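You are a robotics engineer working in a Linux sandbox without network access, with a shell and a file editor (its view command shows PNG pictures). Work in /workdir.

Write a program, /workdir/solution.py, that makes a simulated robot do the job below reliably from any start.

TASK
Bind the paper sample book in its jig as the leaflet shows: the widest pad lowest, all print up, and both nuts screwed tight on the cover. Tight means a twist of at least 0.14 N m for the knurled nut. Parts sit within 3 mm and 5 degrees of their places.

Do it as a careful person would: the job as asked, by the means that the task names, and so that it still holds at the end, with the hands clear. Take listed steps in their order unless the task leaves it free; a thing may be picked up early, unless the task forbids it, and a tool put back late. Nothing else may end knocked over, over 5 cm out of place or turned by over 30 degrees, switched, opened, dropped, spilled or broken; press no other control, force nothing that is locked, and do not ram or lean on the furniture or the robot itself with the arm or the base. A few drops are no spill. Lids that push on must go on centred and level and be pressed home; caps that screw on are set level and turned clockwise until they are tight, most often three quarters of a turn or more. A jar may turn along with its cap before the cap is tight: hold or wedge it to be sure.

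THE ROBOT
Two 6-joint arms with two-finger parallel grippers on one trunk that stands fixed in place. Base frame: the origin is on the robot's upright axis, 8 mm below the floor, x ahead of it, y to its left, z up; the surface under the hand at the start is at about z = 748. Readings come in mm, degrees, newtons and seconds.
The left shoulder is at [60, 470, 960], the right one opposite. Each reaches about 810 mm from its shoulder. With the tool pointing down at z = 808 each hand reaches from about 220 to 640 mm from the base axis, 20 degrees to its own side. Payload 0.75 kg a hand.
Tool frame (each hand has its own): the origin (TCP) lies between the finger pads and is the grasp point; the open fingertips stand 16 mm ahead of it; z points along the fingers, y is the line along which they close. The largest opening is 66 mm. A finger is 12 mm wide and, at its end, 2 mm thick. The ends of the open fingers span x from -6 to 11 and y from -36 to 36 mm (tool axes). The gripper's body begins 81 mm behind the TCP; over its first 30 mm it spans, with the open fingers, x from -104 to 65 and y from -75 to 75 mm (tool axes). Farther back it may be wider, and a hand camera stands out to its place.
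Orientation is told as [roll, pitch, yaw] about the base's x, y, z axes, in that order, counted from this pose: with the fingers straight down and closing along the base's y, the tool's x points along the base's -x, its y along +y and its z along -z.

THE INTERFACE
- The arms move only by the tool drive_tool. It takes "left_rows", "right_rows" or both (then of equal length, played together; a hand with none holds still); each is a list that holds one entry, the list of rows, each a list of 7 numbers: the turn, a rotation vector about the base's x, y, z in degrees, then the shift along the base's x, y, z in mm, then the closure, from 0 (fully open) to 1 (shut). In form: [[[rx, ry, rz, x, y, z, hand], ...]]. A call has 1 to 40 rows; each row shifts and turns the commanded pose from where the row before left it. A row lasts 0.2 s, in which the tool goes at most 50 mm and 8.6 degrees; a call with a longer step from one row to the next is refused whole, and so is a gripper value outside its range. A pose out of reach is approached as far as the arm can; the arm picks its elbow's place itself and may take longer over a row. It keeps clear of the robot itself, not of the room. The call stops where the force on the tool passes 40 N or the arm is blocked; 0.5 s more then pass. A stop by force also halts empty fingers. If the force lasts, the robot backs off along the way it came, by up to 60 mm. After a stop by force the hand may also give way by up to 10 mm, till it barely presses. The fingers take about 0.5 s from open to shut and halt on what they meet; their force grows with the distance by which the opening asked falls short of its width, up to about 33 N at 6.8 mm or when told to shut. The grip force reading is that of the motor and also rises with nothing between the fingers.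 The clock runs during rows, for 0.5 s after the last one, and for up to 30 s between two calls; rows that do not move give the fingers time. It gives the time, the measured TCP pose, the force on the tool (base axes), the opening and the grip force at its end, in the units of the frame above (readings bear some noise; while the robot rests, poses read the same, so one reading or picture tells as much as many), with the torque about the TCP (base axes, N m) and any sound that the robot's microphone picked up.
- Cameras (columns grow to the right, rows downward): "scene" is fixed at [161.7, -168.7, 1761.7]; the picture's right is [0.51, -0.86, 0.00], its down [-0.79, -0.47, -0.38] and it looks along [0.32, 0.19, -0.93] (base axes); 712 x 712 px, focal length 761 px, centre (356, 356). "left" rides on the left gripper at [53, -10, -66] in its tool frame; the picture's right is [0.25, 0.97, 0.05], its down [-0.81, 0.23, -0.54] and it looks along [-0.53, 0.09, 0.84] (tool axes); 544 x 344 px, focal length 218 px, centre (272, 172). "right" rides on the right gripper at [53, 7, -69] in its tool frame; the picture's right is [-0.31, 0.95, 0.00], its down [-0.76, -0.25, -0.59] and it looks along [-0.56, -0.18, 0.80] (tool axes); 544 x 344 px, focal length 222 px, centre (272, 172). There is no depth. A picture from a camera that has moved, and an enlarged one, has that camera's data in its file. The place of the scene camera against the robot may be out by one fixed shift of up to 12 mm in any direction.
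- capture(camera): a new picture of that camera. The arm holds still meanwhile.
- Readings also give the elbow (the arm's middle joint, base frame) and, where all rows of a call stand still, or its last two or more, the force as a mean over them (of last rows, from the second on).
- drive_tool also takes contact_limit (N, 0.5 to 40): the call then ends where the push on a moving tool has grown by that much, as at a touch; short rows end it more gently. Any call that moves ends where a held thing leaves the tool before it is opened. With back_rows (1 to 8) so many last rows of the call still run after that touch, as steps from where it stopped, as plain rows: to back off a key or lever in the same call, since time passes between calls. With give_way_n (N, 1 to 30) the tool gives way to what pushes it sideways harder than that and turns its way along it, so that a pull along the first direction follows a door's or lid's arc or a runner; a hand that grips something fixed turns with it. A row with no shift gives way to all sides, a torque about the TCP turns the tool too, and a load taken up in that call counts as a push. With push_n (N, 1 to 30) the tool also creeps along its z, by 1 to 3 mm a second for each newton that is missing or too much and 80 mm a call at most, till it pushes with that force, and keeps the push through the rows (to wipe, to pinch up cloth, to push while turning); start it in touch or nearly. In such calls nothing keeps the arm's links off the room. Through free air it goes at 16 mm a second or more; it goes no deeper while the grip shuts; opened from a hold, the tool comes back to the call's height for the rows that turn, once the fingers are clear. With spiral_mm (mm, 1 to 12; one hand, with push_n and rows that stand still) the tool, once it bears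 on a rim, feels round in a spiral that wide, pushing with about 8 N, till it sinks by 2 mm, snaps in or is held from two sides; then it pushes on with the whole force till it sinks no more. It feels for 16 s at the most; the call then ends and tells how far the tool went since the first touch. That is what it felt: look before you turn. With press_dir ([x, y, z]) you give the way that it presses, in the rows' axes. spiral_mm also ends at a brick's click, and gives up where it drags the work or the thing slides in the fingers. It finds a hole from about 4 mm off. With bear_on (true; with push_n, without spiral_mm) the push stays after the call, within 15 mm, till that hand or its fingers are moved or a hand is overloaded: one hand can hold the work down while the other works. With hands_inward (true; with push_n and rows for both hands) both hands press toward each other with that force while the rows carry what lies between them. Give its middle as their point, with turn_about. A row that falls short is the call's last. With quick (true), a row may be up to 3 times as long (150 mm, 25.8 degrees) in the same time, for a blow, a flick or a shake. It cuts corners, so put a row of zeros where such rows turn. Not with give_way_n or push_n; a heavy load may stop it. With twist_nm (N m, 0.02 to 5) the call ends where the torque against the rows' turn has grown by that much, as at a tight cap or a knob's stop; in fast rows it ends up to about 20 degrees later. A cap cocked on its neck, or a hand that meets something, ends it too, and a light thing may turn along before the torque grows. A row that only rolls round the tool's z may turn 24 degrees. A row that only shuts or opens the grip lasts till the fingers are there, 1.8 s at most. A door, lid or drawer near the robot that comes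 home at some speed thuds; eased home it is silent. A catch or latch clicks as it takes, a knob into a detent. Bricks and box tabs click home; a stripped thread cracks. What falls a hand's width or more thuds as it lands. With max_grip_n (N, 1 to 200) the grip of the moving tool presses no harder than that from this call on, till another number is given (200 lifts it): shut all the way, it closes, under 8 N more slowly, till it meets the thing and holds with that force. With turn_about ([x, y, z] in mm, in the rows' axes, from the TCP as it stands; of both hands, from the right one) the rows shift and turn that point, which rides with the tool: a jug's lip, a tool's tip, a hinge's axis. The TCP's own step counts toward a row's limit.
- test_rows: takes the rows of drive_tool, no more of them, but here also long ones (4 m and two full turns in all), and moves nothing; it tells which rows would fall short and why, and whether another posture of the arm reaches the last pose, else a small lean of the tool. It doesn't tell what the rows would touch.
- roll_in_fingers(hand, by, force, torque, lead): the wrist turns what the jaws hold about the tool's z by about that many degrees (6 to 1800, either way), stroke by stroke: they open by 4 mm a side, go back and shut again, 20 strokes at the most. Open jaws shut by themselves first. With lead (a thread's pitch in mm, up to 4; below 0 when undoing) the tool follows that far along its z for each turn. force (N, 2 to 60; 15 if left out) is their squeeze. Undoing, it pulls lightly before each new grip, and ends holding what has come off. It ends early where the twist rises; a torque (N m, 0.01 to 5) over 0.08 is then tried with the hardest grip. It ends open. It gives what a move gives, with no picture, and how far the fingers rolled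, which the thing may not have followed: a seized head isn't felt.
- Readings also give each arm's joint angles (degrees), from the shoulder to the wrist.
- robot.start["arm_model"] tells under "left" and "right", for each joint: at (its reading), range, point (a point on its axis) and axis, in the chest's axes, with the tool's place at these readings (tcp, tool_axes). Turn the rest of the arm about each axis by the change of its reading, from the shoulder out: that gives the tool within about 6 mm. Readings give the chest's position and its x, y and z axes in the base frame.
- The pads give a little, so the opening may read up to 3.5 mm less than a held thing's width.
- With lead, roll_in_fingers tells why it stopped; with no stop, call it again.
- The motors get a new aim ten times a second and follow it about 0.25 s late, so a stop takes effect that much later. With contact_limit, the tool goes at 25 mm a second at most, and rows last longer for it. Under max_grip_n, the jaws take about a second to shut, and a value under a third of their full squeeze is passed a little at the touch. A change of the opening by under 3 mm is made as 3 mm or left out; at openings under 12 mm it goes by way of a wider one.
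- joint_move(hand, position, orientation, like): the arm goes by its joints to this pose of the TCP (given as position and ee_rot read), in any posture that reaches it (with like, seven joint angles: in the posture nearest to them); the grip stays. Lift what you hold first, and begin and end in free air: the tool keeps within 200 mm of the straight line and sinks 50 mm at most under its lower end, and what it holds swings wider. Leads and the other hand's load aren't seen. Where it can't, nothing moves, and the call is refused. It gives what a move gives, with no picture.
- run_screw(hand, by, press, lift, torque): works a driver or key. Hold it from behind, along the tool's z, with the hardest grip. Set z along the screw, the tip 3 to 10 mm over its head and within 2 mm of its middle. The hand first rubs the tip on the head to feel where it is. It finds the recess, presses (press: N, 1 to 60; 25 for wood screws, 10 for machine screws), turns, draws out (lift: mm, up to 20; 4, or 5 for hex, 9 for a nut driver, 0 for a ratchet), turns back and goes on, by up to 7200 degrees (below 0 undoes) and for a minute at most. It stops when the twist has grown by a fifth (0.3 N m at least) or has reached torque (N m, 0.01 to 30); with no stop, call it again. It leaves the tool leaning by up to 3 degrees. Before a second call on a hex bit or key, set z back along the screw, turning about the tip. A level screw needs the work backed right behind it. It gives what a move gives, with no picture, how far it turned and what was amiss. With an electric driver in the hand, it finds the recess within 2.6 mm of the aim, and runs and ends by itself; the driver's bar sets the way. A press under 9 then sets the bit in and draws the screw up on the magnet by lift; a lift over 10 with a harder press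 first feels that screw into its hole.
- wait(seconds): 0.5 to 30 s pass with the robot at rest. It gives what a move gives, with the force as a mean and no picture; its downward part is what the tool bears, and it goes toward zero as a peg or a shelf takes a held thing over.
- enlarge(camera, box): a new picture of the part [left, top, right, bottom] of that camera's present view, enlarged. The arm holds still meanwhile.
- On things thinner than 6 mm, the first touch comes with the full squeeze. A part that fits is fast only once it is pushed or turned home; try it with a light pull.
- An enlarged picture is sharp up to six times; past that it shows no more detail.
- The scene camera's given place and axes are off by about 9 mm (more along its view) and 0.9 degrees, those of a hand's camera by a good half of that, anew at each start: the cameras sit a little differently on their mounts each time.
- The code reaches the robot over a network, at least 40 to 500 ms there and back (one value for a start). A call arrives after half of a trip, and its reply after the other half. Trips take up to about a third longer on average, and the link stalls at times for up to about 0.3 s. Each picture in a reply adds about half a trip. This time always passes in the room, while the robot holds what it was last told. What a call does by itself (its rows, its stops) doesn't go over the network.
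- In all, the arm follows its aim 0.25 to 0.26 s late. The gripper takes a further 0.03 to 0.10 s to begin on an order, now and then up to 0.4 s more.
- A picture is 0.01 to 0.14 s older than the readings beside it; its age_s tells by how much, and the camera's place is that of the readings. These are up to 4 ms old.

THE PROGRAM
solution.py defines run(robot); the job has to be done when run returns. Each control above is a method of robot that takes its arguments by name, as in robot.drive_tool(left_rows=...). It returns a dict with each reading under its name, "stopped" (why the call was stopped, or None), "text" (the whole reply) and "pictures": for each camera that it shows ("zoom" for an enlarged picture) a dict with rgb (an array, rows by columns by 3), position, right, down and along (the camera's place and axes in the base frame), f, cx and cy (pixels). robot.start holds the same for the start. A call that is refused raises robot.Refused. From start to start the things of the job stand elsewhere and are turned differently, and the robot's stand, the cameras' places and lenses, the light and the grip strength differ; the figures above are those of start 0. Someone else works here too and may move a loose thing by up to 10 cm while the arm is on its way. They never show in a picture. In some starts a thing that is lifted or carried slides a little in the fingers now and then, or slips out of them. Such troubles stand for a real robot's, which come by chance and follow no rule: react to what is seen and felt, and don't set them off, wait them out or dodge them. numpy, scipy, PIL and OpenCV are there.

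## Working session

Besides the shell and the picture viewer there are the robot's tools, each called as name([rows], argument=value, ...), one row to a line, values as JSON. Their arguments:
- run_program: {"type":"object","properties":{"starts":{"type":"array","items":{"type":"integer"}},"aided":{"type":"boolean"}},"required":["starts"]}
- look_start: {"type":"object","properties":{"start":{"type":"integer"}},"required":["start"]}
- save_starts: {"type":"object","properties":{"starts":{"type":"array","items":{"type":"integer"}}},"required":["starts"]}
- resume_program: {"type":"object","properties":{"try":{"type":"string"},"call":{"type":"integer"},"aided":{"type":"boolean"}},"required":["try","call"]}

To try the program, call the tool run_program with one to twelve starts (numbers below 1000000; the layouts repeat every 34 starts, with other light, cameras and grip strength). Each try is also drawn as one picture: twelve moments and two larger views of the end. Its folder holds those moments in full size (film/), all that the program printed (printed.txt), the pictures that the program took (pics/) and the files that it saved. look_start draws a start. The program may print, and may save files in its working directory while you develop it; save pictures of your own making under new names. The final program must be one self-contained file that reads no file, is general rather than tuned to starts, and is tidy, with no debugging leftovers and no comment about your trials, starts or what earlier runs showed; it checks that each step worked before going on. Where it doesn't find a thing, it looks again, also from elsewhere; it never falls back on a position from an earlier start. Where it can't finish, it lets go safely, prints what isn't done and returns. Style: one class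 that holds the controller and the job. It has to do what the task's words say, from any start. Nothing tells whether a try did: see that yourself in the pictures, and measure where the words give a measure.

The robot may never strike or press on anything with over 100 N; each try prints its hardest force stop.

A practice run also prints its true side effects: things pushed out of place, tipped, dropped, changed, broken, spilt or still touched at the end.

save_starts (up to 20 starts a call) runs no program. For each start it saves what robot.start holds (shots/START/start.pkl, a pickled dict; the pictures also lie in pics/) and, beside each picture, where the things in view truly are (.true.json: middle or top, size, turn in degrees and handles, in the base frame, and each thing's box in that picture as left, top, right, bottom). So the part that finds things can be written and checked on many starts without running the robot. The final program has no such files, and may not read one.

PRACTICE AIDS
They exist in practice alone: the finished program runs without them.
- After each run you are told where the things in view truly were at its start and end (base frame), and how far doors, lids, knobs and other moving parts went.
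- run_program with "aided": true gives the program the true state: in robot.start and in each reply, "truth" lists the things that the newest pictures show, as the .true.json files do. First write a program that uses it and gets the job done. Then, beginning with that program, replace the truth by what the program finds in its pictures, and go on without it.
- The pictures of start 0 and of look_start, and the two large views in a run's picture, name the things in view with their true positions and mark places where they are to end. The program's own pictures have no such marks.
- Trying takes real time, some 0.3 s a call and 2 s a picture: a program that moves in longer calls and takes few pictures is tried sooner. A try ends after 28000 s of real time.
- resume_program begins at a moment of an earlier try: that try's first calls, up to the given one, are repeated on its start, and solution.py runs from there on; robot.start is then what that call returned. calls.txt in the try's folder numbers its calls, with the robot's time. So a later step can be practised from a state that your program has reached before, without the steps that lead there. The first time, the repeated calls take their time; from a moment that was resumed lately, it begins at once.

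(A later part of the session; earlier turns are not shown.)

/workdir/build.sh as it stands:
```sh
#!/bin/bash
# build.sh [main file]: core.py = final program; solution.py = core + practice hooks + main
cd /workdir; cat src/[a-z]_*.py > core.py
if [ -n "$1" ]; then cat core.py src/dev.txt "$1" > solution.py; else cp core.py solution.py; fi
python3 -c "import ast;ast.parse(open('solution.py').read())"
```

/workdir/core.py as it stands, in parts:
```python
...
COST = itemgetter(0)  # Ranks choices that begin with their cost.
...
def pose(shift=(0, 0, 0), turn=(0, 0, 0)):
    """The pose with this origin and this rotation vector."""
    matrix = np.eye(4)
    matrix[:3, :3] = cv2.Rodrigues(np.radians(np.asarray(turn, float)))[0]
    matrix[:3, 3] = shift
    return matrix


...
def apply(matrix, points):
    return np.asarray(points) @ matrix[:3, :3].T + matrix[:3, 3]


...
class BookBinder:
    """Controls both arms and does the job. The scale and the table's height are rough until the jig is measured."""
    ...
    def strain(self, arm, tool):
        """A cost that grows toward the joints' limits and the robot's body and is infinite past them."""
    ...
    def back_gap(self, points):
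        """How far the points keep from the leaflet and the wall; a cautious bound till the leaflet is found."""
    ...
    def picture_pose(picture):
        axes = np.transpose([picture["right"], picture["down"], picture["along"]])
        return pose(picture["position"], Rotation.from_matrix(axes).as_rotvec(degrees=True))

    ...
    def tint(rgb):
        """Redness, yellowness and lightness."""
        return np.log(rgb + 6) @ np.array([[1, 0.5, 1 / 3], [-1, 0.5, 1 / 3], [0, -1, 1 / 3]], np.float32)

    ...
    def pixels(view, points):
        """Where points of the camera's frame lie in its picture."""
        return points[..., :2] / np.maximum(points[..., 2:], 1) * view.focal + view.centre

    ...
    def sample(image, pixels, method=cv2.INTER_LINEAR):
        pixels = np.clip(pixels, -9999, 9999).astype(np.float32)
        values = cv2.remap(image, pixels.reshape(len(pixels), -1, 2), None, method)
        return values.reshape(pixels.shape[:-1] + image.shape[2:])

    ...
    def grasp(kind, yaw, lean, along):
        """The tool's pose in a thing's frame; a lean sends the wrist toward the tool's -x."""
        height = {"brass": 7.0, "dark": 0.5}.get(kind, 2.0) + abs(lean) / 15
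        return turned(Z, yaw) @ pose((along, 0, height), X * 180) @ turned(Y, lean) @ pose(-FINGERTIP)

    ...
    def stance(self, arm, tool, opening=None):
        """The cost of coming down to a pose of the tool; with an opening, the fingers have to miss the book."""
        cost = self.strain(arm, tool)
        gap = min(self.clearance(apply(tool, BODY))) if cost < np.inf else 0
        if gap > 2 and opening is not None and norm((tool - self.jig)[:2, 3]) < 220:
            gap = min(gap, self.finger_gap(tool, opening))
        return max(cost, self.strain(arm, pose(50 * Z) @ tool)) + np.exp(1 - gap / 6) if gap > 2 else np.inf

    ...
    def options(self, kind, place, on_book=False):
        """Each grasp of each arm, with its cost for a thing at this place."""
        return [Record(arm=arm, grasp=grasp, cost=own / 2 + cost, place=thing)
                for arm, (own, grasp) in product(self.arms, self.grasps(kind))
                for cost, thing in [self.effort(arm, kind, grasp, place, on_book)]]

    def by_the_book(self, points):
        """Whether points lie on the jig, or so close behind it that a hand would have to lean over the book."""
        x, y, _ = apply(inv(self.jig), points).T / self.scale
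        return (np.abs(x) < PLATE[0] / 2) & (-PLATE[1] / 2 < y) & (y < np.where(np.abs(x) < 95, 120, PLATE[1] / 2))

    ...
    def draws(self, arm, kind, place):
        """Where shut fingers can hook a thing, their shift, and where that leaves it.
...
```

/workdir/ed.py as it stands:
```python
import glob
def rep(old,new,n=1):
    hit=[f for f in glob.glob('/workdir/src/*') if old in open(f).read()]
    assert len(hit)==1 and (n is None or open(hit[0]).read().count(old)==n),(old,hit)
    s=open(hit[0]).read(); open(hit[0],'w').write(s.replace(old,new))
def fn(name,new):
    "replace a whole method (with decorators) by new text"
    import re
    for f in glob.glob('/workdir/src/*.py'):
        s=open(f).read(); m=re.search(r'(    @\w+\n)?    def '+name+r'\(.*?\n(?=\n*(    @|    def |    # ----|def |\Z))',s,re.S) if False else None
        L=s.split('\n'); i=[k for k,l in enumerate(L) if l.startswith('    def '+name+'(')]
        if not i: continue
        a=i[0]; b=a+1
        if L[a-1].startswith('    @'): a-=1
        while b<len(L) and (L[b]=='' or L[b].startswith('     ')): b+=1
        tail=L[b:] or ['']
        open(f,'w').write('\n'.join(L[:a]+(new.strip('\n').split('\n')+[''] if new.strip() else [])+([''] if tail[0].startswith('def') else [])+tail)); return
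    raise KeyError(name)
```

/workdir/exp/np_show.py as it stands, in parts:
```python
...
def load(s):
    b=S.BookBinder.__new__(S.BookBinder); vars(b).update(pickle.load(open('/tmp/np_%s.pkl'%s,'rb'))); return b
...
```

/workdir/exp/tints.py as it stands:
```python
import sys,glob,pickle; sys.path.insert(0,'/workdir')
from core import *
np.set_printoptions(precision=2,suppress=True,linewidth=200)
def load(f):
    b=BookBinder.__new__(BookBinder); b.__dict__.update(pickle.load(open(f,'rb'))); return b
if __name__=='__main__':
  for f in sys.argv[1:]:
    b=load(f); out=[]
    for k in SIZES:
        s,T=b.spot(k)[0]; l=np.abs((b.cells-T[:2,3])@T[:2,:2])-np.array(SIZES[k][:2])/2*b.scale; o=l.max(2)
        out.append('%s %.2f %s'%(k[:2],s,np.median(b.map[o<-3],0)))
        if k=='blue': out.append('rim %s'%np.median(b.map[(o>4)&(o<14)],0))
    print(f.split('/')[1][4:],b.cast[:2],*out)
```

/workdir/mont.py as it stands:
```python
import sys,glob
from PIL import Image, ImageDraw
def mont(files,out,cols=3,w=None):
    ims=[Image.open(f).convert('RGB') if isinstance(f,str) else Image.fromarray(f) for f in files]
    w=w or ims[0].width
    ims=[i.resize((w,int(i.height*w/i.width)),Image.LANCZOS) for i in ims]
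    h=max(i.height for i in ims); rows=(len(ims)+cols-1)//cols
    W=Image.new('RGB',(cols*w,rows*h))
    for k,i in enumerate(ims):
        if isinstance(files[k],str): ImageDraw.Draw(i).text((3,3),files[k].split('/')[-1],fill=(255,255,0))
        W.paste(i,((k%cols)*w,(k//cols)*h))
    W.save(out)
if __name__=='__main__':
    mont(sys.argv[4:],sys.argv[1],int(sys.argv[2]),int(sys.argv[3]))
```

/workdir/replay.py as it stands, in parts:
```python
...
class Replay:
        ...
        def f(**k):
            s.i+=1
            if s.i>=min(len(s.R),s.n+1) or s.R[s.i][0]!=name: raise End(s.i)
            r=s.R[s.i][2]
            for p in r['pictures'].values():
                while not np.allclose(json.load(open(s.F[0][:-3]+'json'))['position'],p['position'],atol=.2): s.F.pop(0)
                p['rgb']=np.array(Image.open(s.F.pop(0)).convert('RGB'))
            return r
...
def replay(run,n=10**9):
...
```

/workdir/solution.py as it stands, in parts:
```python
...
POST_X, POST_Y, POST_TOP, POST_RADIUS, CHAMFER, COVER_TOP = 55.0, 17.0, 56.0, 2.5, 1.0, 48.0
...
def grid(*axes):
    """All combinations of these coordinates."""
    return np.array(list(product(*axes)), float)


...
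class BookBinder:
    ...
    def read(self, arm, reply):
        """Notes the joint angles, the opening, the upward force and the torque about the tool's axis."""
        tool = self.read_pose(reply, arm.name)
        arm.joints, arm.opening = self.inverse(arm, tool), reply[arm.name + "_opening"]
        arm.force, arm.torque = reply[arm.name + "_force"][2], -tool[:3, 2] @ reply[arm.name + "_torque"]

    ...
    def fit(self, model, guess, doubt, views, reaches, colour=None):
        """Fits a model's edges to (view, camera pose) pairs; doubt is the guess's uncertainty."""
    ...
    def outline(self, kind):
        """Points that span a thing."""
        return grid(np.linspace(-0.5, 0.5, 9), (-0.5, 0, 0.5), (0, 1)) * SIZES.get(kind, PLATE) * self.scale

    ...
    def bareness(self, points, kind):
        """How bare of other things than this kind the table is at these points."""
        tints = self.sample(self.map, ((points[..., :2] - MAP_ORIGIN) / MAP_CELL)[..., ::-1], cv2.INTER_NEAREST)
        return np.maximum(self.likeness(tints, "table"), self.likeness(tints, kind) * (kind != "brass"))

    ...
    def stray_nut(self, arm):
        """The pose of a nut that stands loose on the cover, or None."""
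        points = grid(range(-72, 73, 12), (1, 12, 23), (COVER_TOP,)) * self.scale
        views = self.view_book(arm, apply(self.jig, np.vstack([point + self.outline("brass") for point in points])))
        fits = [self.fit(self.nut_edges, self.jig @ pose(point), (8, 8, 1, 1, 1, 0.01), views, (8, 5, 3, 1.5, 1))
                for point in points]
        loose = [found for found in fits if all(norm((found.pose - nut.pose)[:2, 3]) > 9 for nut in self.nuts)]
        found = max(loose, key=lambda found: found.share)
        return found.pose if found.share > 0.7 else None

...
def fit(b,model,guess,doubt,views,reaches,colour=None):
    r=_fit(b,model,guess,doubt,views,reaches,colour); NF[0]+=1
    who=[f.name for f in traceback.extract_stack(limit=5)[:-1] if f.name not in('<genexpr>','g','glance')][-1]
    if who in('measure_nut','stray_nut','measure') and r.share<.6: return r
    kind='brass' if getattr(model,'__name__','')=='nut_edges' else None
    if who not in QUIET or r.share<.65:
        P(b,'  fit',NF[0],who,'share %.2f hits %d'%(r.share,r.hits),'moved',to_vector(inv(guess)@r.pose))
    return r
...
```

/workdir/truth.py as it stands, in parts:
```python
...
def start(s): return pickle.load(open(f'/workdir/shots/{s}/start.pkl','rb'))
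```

View /workdir/runs/062_start246/film.png

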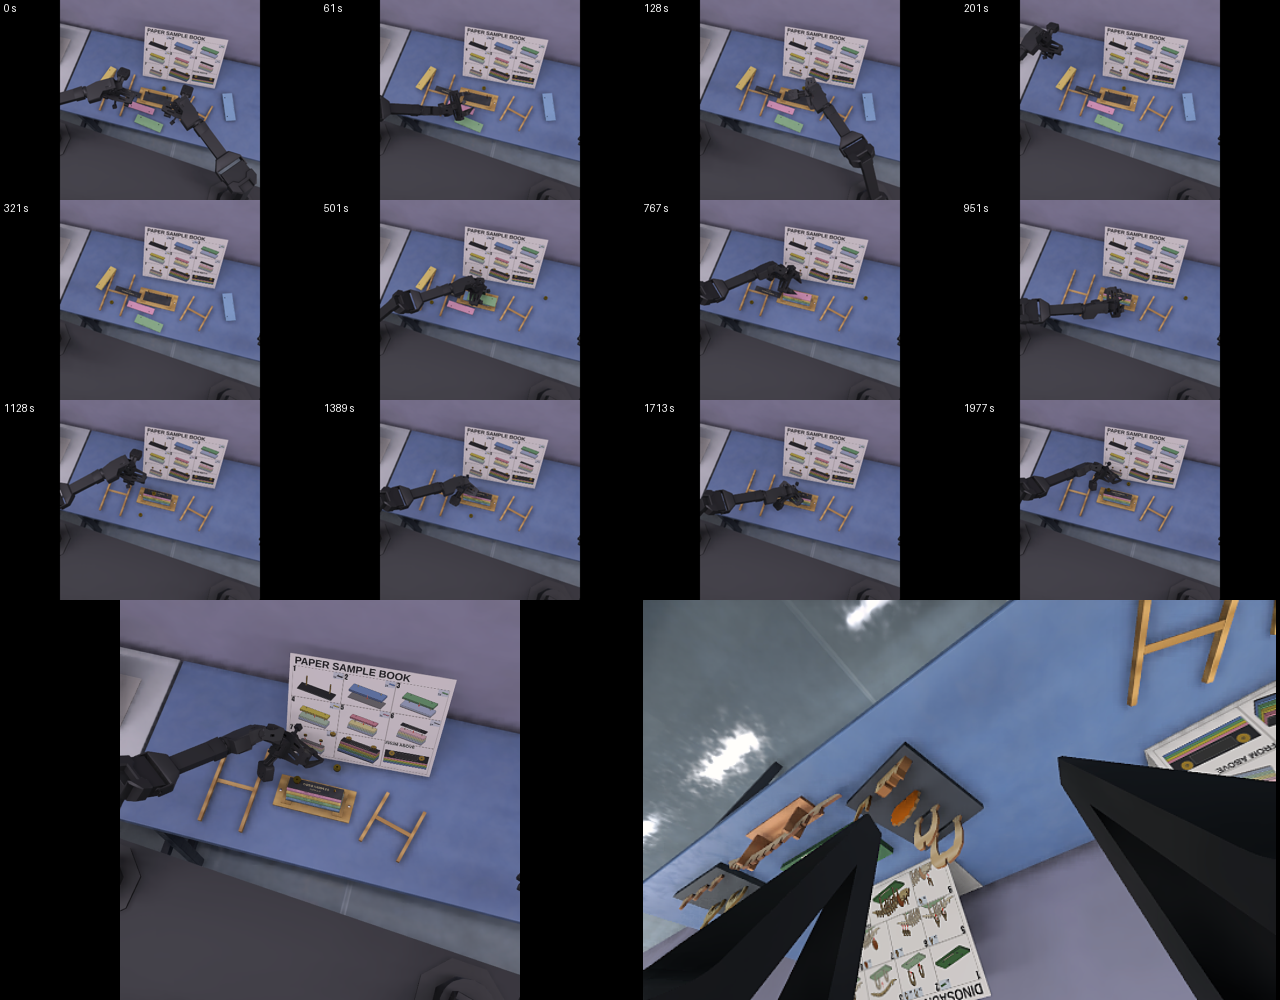

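```bash
cd /workdir && for s in 247 248 249 246; do grep -h "stray_nut share" runs/062_start$s/log.txt | awk '{if($7>m[$1])m[$1]=$7} END{for(k in m) printf "%s %s; ",k,m[k]; print ""}'; done; ls runs/062_start247/pics | grep zoom.png | awk -F_ '$1>535 && $1<562' | tr '\n' ' '; ls runs/062_start24[67]/state* | tr '\n' ' '; cat > exp/u246.py <<'EOF'
from np_show import *
b=S.BookBinder.__new__(S.BookBinder); vars(b).update(pickle.load(open('/workdir/runs/062_start246/state0896.pkl','rb')))
nut=pose((594.7,2.83,753.47),X*179); print(apply(inv(b.jig),nut[:3,3])/b.scale,b.by_the_book(nut[:3,3]),b.back_gap(nut[None,:3,3]))
print(min(o.cost for o in b.options('brass',pose((594.7,2.83,b.table)))))
for arm in b.arms:
    for hook,pull,after in b.draws(arm,'brass',nut):
        C=[(b.stance(arm,t,0),b.stance(arm,pull@t,0),b.strain(arm,t)) for yaw,lean in product(range(0,360,15),range(-40,41,5)) for t in [pose(hook)@b.grasp('brass',yaw,lean,0)]]
        print(arm.name,hook,pull[:3,3],np.min(C,0))
EOF
cd exp; python3 u246.py
```

```text
[685 0.93; [466 1.00; 
[770 0.85; [729 0.98; [480 0.80; 
[843 0.96; [894 0.93; 
538_zoom.png 539_zoom.png 541_zoom.png 542_zoom.png 544_zoom.png 545_zoom.png 547_zoom.png 548_zoom.png 553_zoom.png 555_zoom.png 560_zoom.png runs/062_start246/state0122.pkl runs/062_start246/state0197.pkl runs/062_start246/state0259.pkl runs/062_start246/state0314.pkl runs/062_start246/state0388.pkl runs/062_start246/state0446.pkl runs/062_start246/state0490.pkl runs/062_start246/state0539.pkl runs/062_start246/state0845.pkl runs/062_start246/state0896.pkl runs/062_start247/state0091.pkl runs/062_start247/state0185.pkl runs/062_start247/state0275.pkl runs/062_start247/state0339.pkl runs/062_start247/state0392.pkl runs/062_start247/state0454.pkl runs/062_start247/state0502.pkl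 runs/062_start247/state0549.pkl Traceback (most recent call last):
  File "/workdir/exp/u246.py", line 1, in <module>
    from np_show import *
ModuleNotFoundError: No module named 'np_show'
```

```bash
cd /workdir && sed -i "1s/.*/import sys,pickle; sys.path.insert(0,'\/workdir'); import core as S; from core import *; np.set_printoptions(precision=2,suppress=True)/" exp/u246.py && python3 exp/u246.py; P=runs/062_start247/pics; python3 mont.py pics/a.png 2 700 $P/545_zoom.png $P/548_zoom.png
```

```text
[ 39.67 110.66   5.89] True [25.71]
inf
left [609.62 -10.2  753.47] [-33.89  29.61   0.  ] [ inf 1.02  inf]
left [593.15  22.58 753.47] [  3.52 -44.86   0.  ] [1.15  inf 0.46]
right [609.54  15.95 753.47] [-33.71 -29.81   0.  ] [ inf 0.66  inf]
right [593.15  22.58 753.47] [  3.52 -44.86   0.  ] [2.56 0.72 1.3 ]
```

View /workdir/pics/a.png

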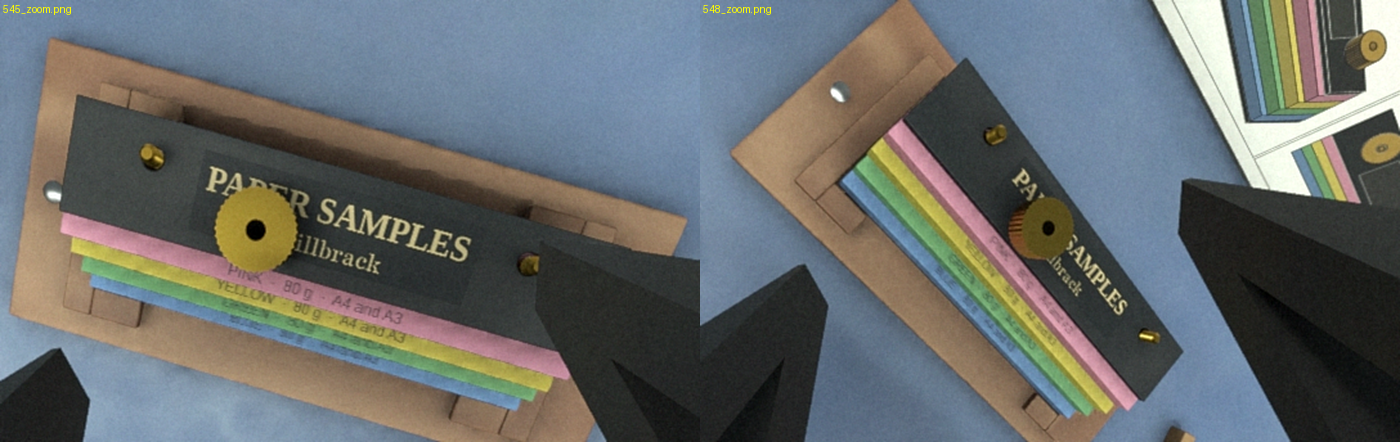

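```bash
cd /workdir && cat >> exp/u246.py <<'EOF'
        print('   sum',min(c[0]+c[1] for c in C),'covered',1-b.bareness(apply(after,b.outline('brass')),'brass').mean())
EOF
python3 exp/u246.py | grep sum; cat > exp/sn.py <<'EOF'
import sys,pickle,time,numpy as np
sys.path.insert(0,'/workdir')
import replay as R, solution as S
from solution import *
def sn(self,arm):
    r=o(self,arm); views=self._v
    for xs,ys,re in ((range(-72,73,6),range(0,25,6),(5,3,1.5,1)),(range(-72,73,8),range(0,25,8),(6,3,1.5,1))):
        t=time.time(); F=[self.fit(self.nut_edges,self.jig@pose(p),(5,5,1,1,1,.01),views,re) for p in grid(xs,ys,(COVER_TOP,))*self.scale]
        F=[f for f in F if all(norm((f.pose-n.pose)[:2,3])>9 for n in self.nuts)]
        print(sys.argv[1][-3:],self.robot.n,len(F),np.sort([f.share for f in F])[::-1][:4],'%.0fs'%(time.time()-t))
    return r
o=S.BookBinder.stray_nut; S.BookBinder.stray_nut=sn; ov=S.BookBinder.view_book
def vb(self,a,p): self._v=ov(self,a,p); return self._v
S.BookBinder.view_book=vb
try: S_,b=R.replay(sys.argv[1],int(sys.argv[2]))
except RuntimeError as e: print(e)
EOF
(RP=/tmp/r1 python3 exp/sn.py runs/062_start247 551 & RP=/tmp/r2 python3 exp/sn.py runs/062_start249 527; wait)
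```

```text
   sum inf covered 0.008503318
   sum inf covered 0.0016058683
   sum inf covered 0.0053893924
   sum inf covered 0.0016058683
247 500 125 [0.77 0.77 0.46 0.37] 4s
247 500 76 [0.77 0.76 0.36 0.36] 2s
247 547 125 [0.87 0.86 0.45 0.43] 4s
247 547 76 [0.86 0.86 0.37 0.37] 3s
replay ended at 552
249 480 125 [0.8  0.58 0.33 0.31] 5s
249 480 76 [0.8  0.33 0.32 0.29] 3s
249 523 125 [0.33 0.31 0.3  0.29] 4s
249 523 76 [0.32 0.28 0.28 0.28] 2s
replay ended at 528
```

```bash
cd /workdir && cat > /tmp/e.py <<'EOF'
import sys; sys.path.insert(0,'/workdir')
from ed import *
rep('grid(range(-72, 73, 12), (1, 12, 23), (COVER_TOP,))','grid(range(-72, 73, 6), range(0, 25, 6), (COVER_TOP,))')
rep('(8, 8, 1, 1, 1, 0.01), views, (8, 5, 3, 1.5, 1))','(5, 5, 1, 1, 1, 0.01), views, (5, 3, 1.5, 1))')
rep('return found.pose if found.share > 0.7 else None','return found.pose if found.share > 0.6 else None')
EOF
python3 /tmp/e.py; ./build.sh; awk 'length>120' solution.py; rm -rf src_063; cp -r src src_063; python3 - <<'EOF'
import ast,re
s=open('/workdir/solution.py').read(); t=ast.parse(s)
names=[n.name for n in ast.walk(t) if isinstance(n,ast.FunctionDef)]+[x.id for n in t.body if isinstance(n,ast.Assign) for x in ast.walk(n.targets[0]) if isinstance(x,ast.Name)]
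print('unused',[n for n in names if len(re.findall(r'\b%s\b'%n,s))<2], 'open(' in s, 'truth' in s, [n.name for n in t.body if isinstance(n,(ast.ClassDef,ast.FunctionDef))])
EOF
grep -n "def check_seat" -A34 solution.py
```

```text
unused ['__init__'] False False ['pose', 'turned', 'from_vector', 'to_vector', 'apply', 'unit', 'grid', 'edge', 'BookBinder', 'run']
1530:    def check_seat(self, arm, kind, post=0.0):
1531-        """The pose of a thing that lies or hangs on the posts, or None if it is not there."""
1532-        seat, holes, tips = self.seat(kind, post), self.holes(kind), (POST_TOP - self.stack) * self.scale
1533-        guesses = [seat @ pose(Z * rise) for rise in np.arange(3 * (kind == "brass"), tips - 4, 6)]
1534-        views = self.view_book(arm, np.vstack([apply(guess, self.outline(kind)) for guess in guesses]))
1535-        found = max((self.fit(self.model(kind), guess, self.freedom(kind) * (2, 2, 4, 3, 3, 2), views, (5, 3, 2, 1))
1536-                     for guess in guesses), key=lambda found: found.hits)
1537-        offsets = apply(inv(seat) @ found.pose, holes) - holes - Z * tips / 2
1538-        on_posts = (np.abs(offsets) < (3.5, 3.5, tips / 2 + 2)).all() and found.pose[2, 2] > 0.97
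1539-        sure = found.share > 0.5 if kind == "brass" else found.share > 0.65 and self.shows_part(kind, found.pose, views)
1540-        return found.pose if on_posts and sure else None
1541-
1542-    def shows_part(self, kind, place, views):
1543-        """Whether the views show a part's colour at its place; the layer beneath has nearly the same edges."""
1544-        face = apply(place, grid(*[np.linspace(-0.35, 0.35, 9)] * 2, (1,)) * SIZES[kind] * self.scale)
1545-        colours = [self.sample(view.rgb, self.pixels(view, apply(inv(camera), face))) for view, camera in views]
1546-        tint = np.median(self.tint(np.vstack(colours)), 0) - views[0][0].arm.table_tint
1547-        return self.likeness(tint, kind) > self.likeness(tint, PARTS[PARTS.index(kind) - 1])
1548-
1549-    def stray_nut(self, arm):
1550-        """The pose of a nut that stands loose on the cover, or None."""
1551-        points = grid(range(-72, 73, 6), range(0, 25, 6), (COVER_TOP,)) * self.scale
1552-        views = self.view_book(arm, apply(self.jig, np.vstack([point + self.outline("brass") for point in points])))
1553-        fits = [self.fit(self.nut_edges, self.jig @ pose(point), (5, 5, 1, 1, 1, 0.01), views, (5, 3, 1.5, 1))
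1554-                for point in points]
1555-        loose = [found for found in fits if all(norm((found.pose - nut.pose)[:2, 3]) > 9 for nut in self.nuts)]
1556-        found = max(loose, key=lambda found: found.share)
1557-        return found.pose if found.share > 0.6 else None
1558-
1559-    def add(self, kind):
1560-        """Puts a pad or the cover on the stack, gripping it anew as long as it hangs on the posts."""
1561-        found = None
1562-        for _ in range(8):
1563-            found = self.put_on(kind) if found is None else found
1564-            seat = self.seat(kind)
```

run_program(starts=[348,349,350,351,352,353,354,355,356,357,358,359])

```text
start 348: the simulator could not run this start; take another

start 349: the program ran to its end; ended at 790 s after 375 calls; force stops 0; side effects: none; picture: runs/063_start349/film.png
truly, at the start (base frame, mm): sample pad middle [676.0, -300.0, 741.0], turned 126.0 degrees; sample pad middle [542.0, 193.0, 750.0], turned -111.0 degrees; sample pad middle [322.0, 83.0, 741.0], turned 79.0 degrees; sample pad middle [407.0, -143.0, 753.0], turned 82.0 degrees; front cover middle [477.0, 368.0, 749.0], turned 47.0 degrees; knurled nut middle [540.0, -82.0, 742.0], turned 132.0 degrees; knurled nut middle [343.0, -125.0, 742.0], turned -158.0 degrees; paper rest middle [422.0, -214.0, 742.0], turned -72.0 degrees; back board middle [455.0, 34.0, 770.0], turned -87.0 degrees; paper rest middle [460.0, 313.0, 741.0], turned -122.0 degrees
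truly, at the end (base frame, mm): sample pad middle [676.0, -300.0, 741.0], turned 126.0 degrees; sample pad middle [542.0, 193.0, 750.0], turned -111.0 degrees; sample pad middle [322.0, 83.0, 741.0], turned 79.0 degrees; sample pad middle [407.0, -143.0, 753.0], turned 82.0 degrees; front cover middle [477.0, 368.0, 749.0], turned 47.0 degrees; knurled nut middle [540.0, -82.0, 742.0], turned 132.0 degrees; knurled nut middle [343.0, -125.0, 742.0], turned -158.0 degrees; dinosaur skull middle [397.0, -587.0, 764.0], turned -85.0 degrees; neck frill middle [457.0, -619.0, 780.0], turned -85.0 degrees; small leg frame middle [515.0, -614.0, 794.0], turned -85.0 degrees; horn piece middle [405.0, -683.0, 769.0], turned -85.0 degrees; large leg frame middle [573.0, -609.0, 800.0], turned -85.0 degrees; leg holder middle [486.0, -616.0, 743.0], turned -85.0 degrees; paper rest middle [460.0, 313.0, 741.0], turned -122.0 degrees
Stopped: the blue pad was not found. Not done: adding the blue pad, adding the green pad, adding the yellow pad, adding the pink pad, adding the front cover, fastening the left nut, fastening the right nut, trying both nuts.

start 350: the simulator could not run this start; take another

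start 351: the simulator could not run this start; take another

start 352: the simulator could not run this start; take another

start 353: the simulator could not run this start; take another

start 354: the simulator could not run this start; take another

start 355: the simulator could not run this start; take another

start 356: the simulator could not run this start; take another

start 357: the simulator could not run this start; take another

start 358: the simulator could not run this start; take another

start 359: the simulator could not run this start; take another
```

```bash
cd /workdir; df -h . /tmp | tail -2; free -m | head -2; ps aux --sort=-%cpu | head -4 | cut -c1-150; ls runs | grep ^063 | tr '\n' ' '; ls runs/063_start349/pics | grep png | awk -F_ '$1>85 && $1<190' | tr '\n' ' '
```

```text
/dev/vda        252G  4.5G   77G   6% /
/dev/vda        252G  4.5G   77G   6% /
               total        used        free      shared  buff/cache   available
Mem:            3983         367        3318          13         549        3616
USER       PID %CPU %MEM    VSZ   RSS TTY      STAT START   TIME COMMAND
root         1  2.0  0.3  65548 13096 ?        S<Ll 19:45   1:19 /process_api --firecracker-init --addr 0.0.0.0:2024 --max-ws-buffer-size 32768 --bloc
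root       449  0.3  0.0      0     0 ?        I    19:45   0:14 [kdamond.0]
063_start348 063_start349 063_start350 063_start351 063_start352 063_start353 063_start354 063_start355 063_start356 063_start357 063_start358 063_start359 086_right.png 089_right.png 091_right.png 095_left.png 097_left.png 100_left.png 102_left.png 104_left.png 107_left.png 111_right.png 113_right.png 114_zoom.png 116_zoom.png 119_right.png 120_zoom.png 122_zoom.png 124_right.png 125_zoom.png 128_zoom.png 131_left.png 134_left.png 135_zoom.png 137_zoom.png 139_left.png 140_zoom.png 142_zoom.png 145_left.png 146_zoom.png 148_zoom.png 150_left.png 151_zoom.png 154_zoom.png 156_left.png 158_left.png 161_left.png 163_left.png 165_left.png 167_left.png 171_right.png 173_right.png 175_right.png 177_right.png 180_right.png 183_left.png 187_right.png 
```

View /workdir/runs/063_start349/film.png

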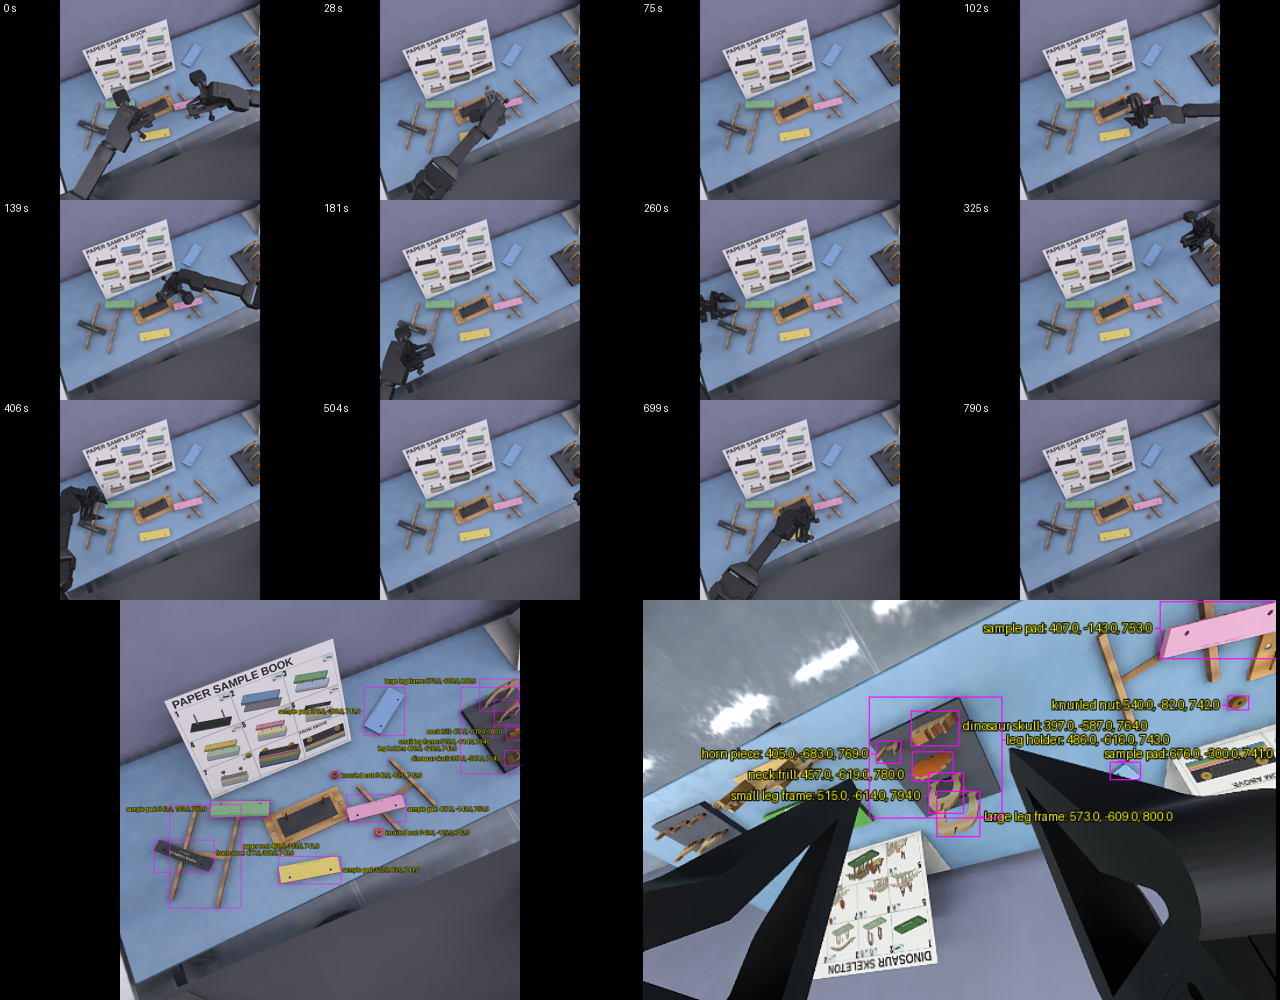

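```bash
cd /workdir && P=runs/063_start349/pics; ls $P | grep "right.png" | awk -F_ '$1>55 && $1<92' | tr '\n' ' '; python3 mont.py pics/a.png 3 520 $P/068_right.png $P/070_right.png $P/086_right.png $P/113_right.png $P/114_zoom.png $P/116_zoom.png $P/119_right.png $P/120_zoom.png $P/125_zoom.png 2>&1 | tail -1; ls -la runs/063_start348 runs/063_start350 | head -12
```

```text
058_right.png 062_right.png 067_right.png 071_right.png 074_right.png 078_right.png 082_right.png 084_right.png 086_right.png 089_right.png 091_right.png FileNotFoundError: [Errno 2] No such file or directory: 'runs/063_start349/pics/068_right.png'
runs/063_start348:
total 168
drwxr-xr-x   4 agent agent  4096 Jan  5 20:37 .
drwxr-xr-x 253 agent agent 12288 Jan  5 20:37 ..
drwxr-xr-x   2 agent agent 36864 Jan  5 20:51 .link
drwxr-xr-x   2 agent agent 16384 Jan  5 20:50 pics
-rw-r--r--   1 agent agent     0 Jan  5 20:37 printed.txt
-rw-r--r--   1 agent agent 95484 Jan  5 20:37 solution.py

runs/063_start350:
total 168
drwxr-xr-x   4 agent agent  4096 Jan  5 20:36 .
```

```bash
cd /workdir && P=runs/063_start349/pics; python3 mont.py pics/a.png 3 520 $P/089_right.png $P/091_right.png $P/111_right.png $P/113_right.png $P/114_zoom.png $P/119_right.png; for d in runs/063_*; do echo -n "${d: -3}:$(ls $d/pics | sort -n | tail -1 | cut -d_ -f1) "; done
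```

```text
348:689 349:422 350:636 351:720 352:789 353:851 354:750 355:749 356:805 357:738 358:665 359:797 
```

View /workdir/pics/a.png

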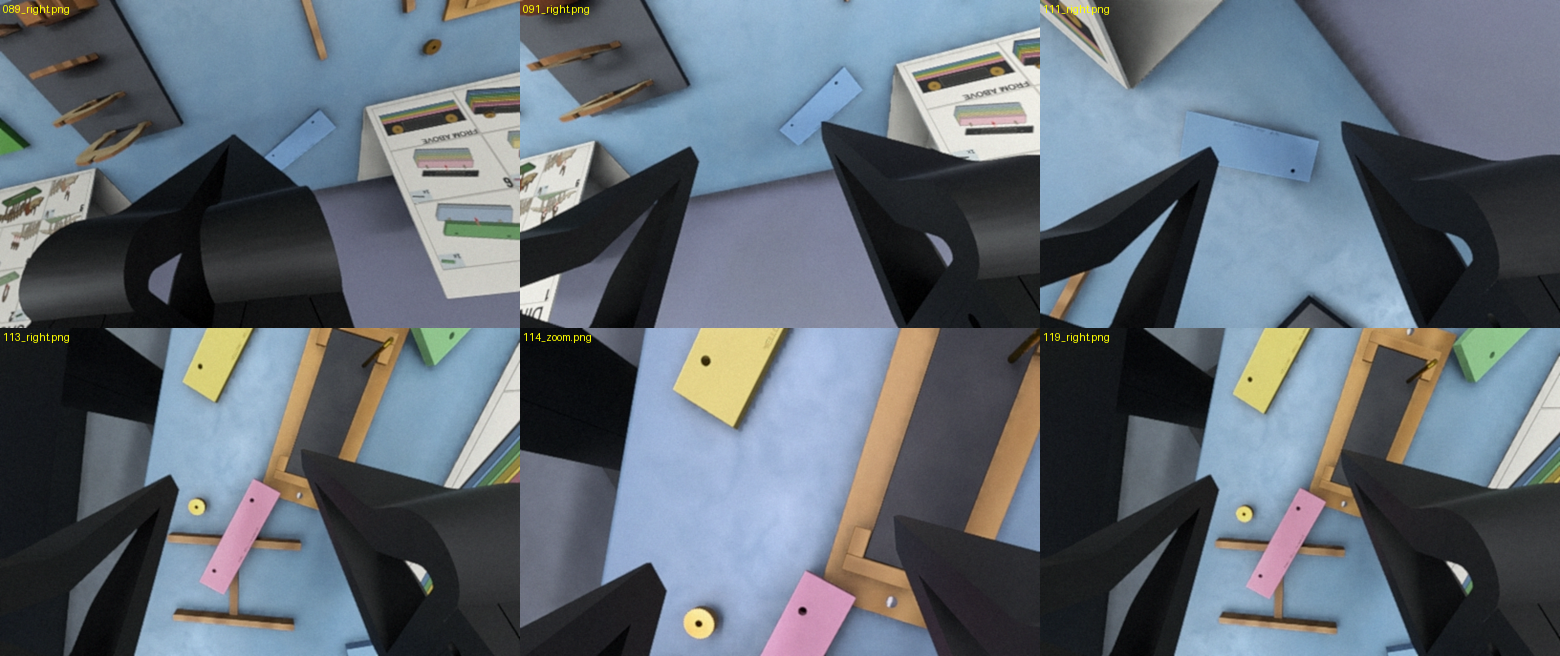

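```bash
cd /workdir && cat > /tmp/t.py <<'EOF'
import sys; sys.path.insert(0,'/workdir')
from core import *
from PIL import Image
np.set_printoptions(precision=2,suppress=True)
def t(f,pts):
    im=np.array(Image.open('/workdir/runs/063_start349/pics/'+f).convert('RGB'),np.float32); k=544/520
    for n,(x,y) in pts:
        x,y=int(x*k),int(y*k); c=im[y-3:y+4,x-3:x+4].mean((0,1)); print(f,n,c.round(),BookBinder.tint(c))
t('111_right.png',[('pad',(170,130)),('pad',(210,150)),('pad',(260,155)),('tab',(120,130)),('tab',(220,100)),('tab',(220,200)),('tab',(292,170)),('tab',(250,260))])
t('091_right.png',[('pad',(300,105)),('tab',(270,90)),('tab',(350,110)),('tab',(230,50))])
EOF
python3 /tmp/t.py; ls shots | wc -l; ls exp/tints.py
```

```text
111_right.png pad [122. 158. 191.] [-0.24 -0.31  5.08]
111_right.png pad [112. 147. 185.] [-0.26 -0.35  5.02]
111_right.png pad [ 95. 128. 167.] [-0.29 -0.4   4.89]
111_right.png tab [142. 170. 194.] [-0.17 -0.21  5.16]
111_right.png tab [109. 138. 160.] [-0.22 -0.26  4.94]
111_right.png tab [132. 161. 185.] [-0.19 -0.23  5.1 ]
111_right.png tab [105. 134. 158.] [-0.24 -0.28  4.92]
111_right.png tab [139. 168. 193.] [-0.18 -0.22  5.14]
091_right.png pad [130. 170. 212.] [-0.26 -0.34  5.15]
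091_right.png tab [130. 166. 195.] [-0.24 -0.27  5.12]
091_right.png tab [108. 141. 168.] [-0.25 -0.3   4.96]
091_right.png tab [140. 174. 201.] [-0.2  -0.24  5.17]
44
exp/tints.py
```

save_starts(starts=[500,501,502,503,504,505,506,507,508,509,510,511,512,513,514,515,516,517,518,519])

```text
shots/500: start.pkl, pics/000_scene.true.json, pics/000_right.true.json, pics/000_left.true.json
shots/501: start.pkl, pics/000_scene.true.json, pics/000_right.true.json, pics/000_left.true.json
shots/502: start.pkl, pics/000_scene.true.json, pics/000_right.true.json, pics/000_left.true.json
shots/503: start.pkl, pics/000_scene.true.json, pics/000_right.true.json, pics/000_left.true.json
shots/504: start.pkl, pics/000_scene.true.json, pics/000_right.true.json, pics/000_left.true.json
shots/505: start.pkl, pics/000_scene.true.json, pics/000_right.true.json, pics/000_left.true.json
shots/506: start.pkl, pics/000_scene.true.json, pics/000_right.true.json, pics/000_left.true.json
shots/507: start.pkl, pics/000_scene.true.json, pics/000_right.true.json, pics/000_left.true.json
shots/508: start.pkl, pics/000_scene.true.json, pics/000_right.true.json, pics/000_left.true.json
shots/509: start.pkl, pics/000_scene.true.json, pics/000_right.true.json, pics/000_left.true.json
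shots/510: start.pkl, pics/000_scene.true.json, pics/000_right.true.json, pics/000_left.true.json
shots/511: start.pkl, pics/000_scene.true.json, pics/000_right.true.json, pics/000_left.true.json
shots/512: start.pkl, pics/000_scene.true.json, pics/000_right.true.json, pics/000_left.true.json
shots/513: start.pkl, pics/000_scene.true.json, pics/000_right.true.json, pics/000_left.true.json
shots/514: start.pkl, pics/000_scene.true.json, pics/000_right.true.json, pics/000_left.true.json
shots/515: start.pkl, pics/000_scene.true.json, pics/000_right.true.json, pics/000_left.true.json
shots/516: start.pkl, pics/000_scene.true.json, pics/000_right.true.json, pics/000_left.true.json
shots/517: start.pkl, pics/000_scene.true.json, pics/000_right.true.json, pics/000_left.true.json
shots/518: start.pkl, 
shots/519: start.pkl, pics/000_scene.true.json, pics/000_right.true.json, pics/000_left.true.json
```

save_starts(starts=[520,521,522,523,524,525,526,527,528,529,530,531,532,533,534,535,536,537,538,349])

```text
shots/520: start.pkl, pics/000_scene.true.json, pics/000_right.true.json, pics/000_left.true.json
shots/521: start.pkl, pics/000_scene.true.json, pics/000_right.true.json, pics/000_left.true.json
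shots/522: start.pkl, pics/000_scene.true.json, pics/000_right.true.json, pics/000_left.true.json
shots/523: start.pkl, pics/000_scene.true.json, pics/000_right.true.json, pics/000_left.true.json
shots/524: start.pkl, pics/000_scene.true.json, pics/000_right.true.json, pics/000_left.true.json
shots/525: start.pkl, pics/000_scene.true.json, pics/000_right.true.json, pics/000_left.true.json
shots/526: start.pkl, pics/000_scene.true.json, pics/000_right.true.json, pics/000_left.true.json
shots/527: start.pkl, pics/000_scene.true.json, pics/000_right.true.json, pics/000_left.true.json
shots/528: start.pkl, pics/000_scene.true.json, pics/000_right.true.json, pics/000_left.true.json
shots/529: start.pkl, pics/000_scene.true.json, pics/000_right.true.json, pics/000_left.true.json
shots/530: start.pkl, pics/000_scene.true.json, pics/000_right.true.json, pics/000_left.true.json
shots/531: start.pkl, pics/000_scene.true.json, pics/000_right.true.json, pics/000_left.true.json
shots/532: start.pkl, pics/000_scene.true.json, pics/000_right.true.json, pics/000_left.true.json
shots/533: start.pkl, pics/000_scene.true.json, pics/000_right.true.json, pics/000_left.true.json
shots/534: start.pkl, pics/000_scene.true.json, pics/000_right.true.json, pics/000_left.true.json
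shots/535: start.pkl, pics/000_scene.true.json, pics/000_right.true.json, pics/000_left.true.json
shots/536: start.pkl, pics/000_scene.true.json, pics/000_right.true.json, pics/000_left.true.json
shots/537: start.pkl, pics/000_scene.true.json, pics/000_right.true.json, pics/000_left.true.json
shots/538: start.pkl, pics/000_scene.true.json, pics/000_right.true.json, pics/000_left.true.json
shots/349: start.pkl, pics/000_scene.true.json, pics/000_right.true.json, pics/000_left.true.json
```

```bash
cd /workdir; ls shots/349/pics; python3 -c "
import json;d=json.load(open('/workdir/shots/349/pics/000_scene.true.json'));print(str(d)[:500])"
```

```text
000_left.json
000_left.png
000_left.true.json
000_right.json
000_right.png
000_right.true.json
000_scene.json
000_scene.png
000_scene.true.json
{'time_s': 0.0, 'things': [{'name': 'sample pad', 'centre': [676.0, -300.0, 741.0], 'size': [154.0, 54.0, 10.0], 'yaw': 126.0, 'tilt': 0, 'foot_top_z': [736.0, 745.0], 'box': [434, 155, 506, 241]}, {'name': 'sample pad', 'centre': [542.0, 193.0, 750.0], 'size': [154.0, 48.0, 10.0], 'yaw': -111.0, 'tilt': 23, 'foot_top_z': [736.0, 763.0], 'box': [160, 357, 267, 387]}, {'name': 'sample pad', 'centre': [322.0, 83.0, 741.0], 'size': [154.0, 42.0, 10.0], 'yaw': 79.0, 'tilt': 0, 'foot_top_z': [736.0, 
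```

```bash
cd /workdir; cat > exp/bluec.py <<'EOF'
import sys,json,glob,pickle; sys.path.insert(0,'/workdir')
from core import *
np.set_printoptions(precision=2,suppress=True)
out=[]
for d in glob.glob('/workdir/shots/*'):
    try: T=json.load(open(d+'/pics/000_scene.true.json'))['things']; p=pickle.load(open(d+'/start.pkl','rb'))['pictures']['scene']
    except Exception: continue
    B=[t for t in T if t['name']=='sample pad' and t['size'][1]/t['size'][0]>.335]
    if not B: continue
    t=B[0]; F=inv(BookBinder.picture_pose(p))@pose(t['centre'],Z*t['yaw']); v=Record(focal=p['f'],centre=np.array([p['cx'],p['cy']])); im=np.asarray(p['rgb'],np.float32)
    def med(P):
        c=BookBinder.tint(BookBinder.sample(im,BookBinder.pixels(v,apply(F,P)))); ok=(c[:,1]<-.03)&(c[:,2]>3.9); return np.median(c[ok],0) if ok.mean()>.3 else None
    a=med(grid(range(-40,41,4),range(-8,9,2),(5,))); b=med(grid(range(-100,101,5),(-80,-70,-60,60,70,80),(-5,)))
    if a is not None and b is not None: out.append((norm((a-b)/(.07,.09,.22)),d.split('/')[-1],a-b))
print(len(out))
for o in sorted(out,key=COST)[:18]: print('%.1f'%o[0],o[1],int(o[1])%34,o[2])
EOF
python3 exp/bluec.py
```

```text
74
0.1 524 14 [ 0.   -0.01 -0.  ]
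0.4 349 9 [-0.   -0.02 -0.07]
0.5 23 23 [-0.01 -0.03  0.09]
0.9 13 13 [ 0.    0.01 -0.18]
1.2 519 9 [-0.07 -0.01  0.16]
1.3 528 18 [-0.06 -0.06  0.16]
1.3 64 30 [-0.04 -0.07  0.21]
1.6 28 28 [-0.   -0.05  0.33]
1.8 1 1 [-0.01 -0.08  0.34]
1.8 506 30 [-0.06 -0.14  0.01]
1.8 526 16 [ 0.05 -0.12  0.19]
1.8 22 22 [-0.02 -0.12  0.24]
1.8 56 22 [-0.1  -0.1   0.06]
1.9 3 3 [ 0.04  0.15 -0.15]
1.9 6 6 [-0.03 -0.15  0.19]
1.9 33 33 [-0.06 -0.09  0.31]
2.0 536 26 [-0.04 -0.13  0.27]
2.0 41 7 [-0.07 -0.05  0.35]
```

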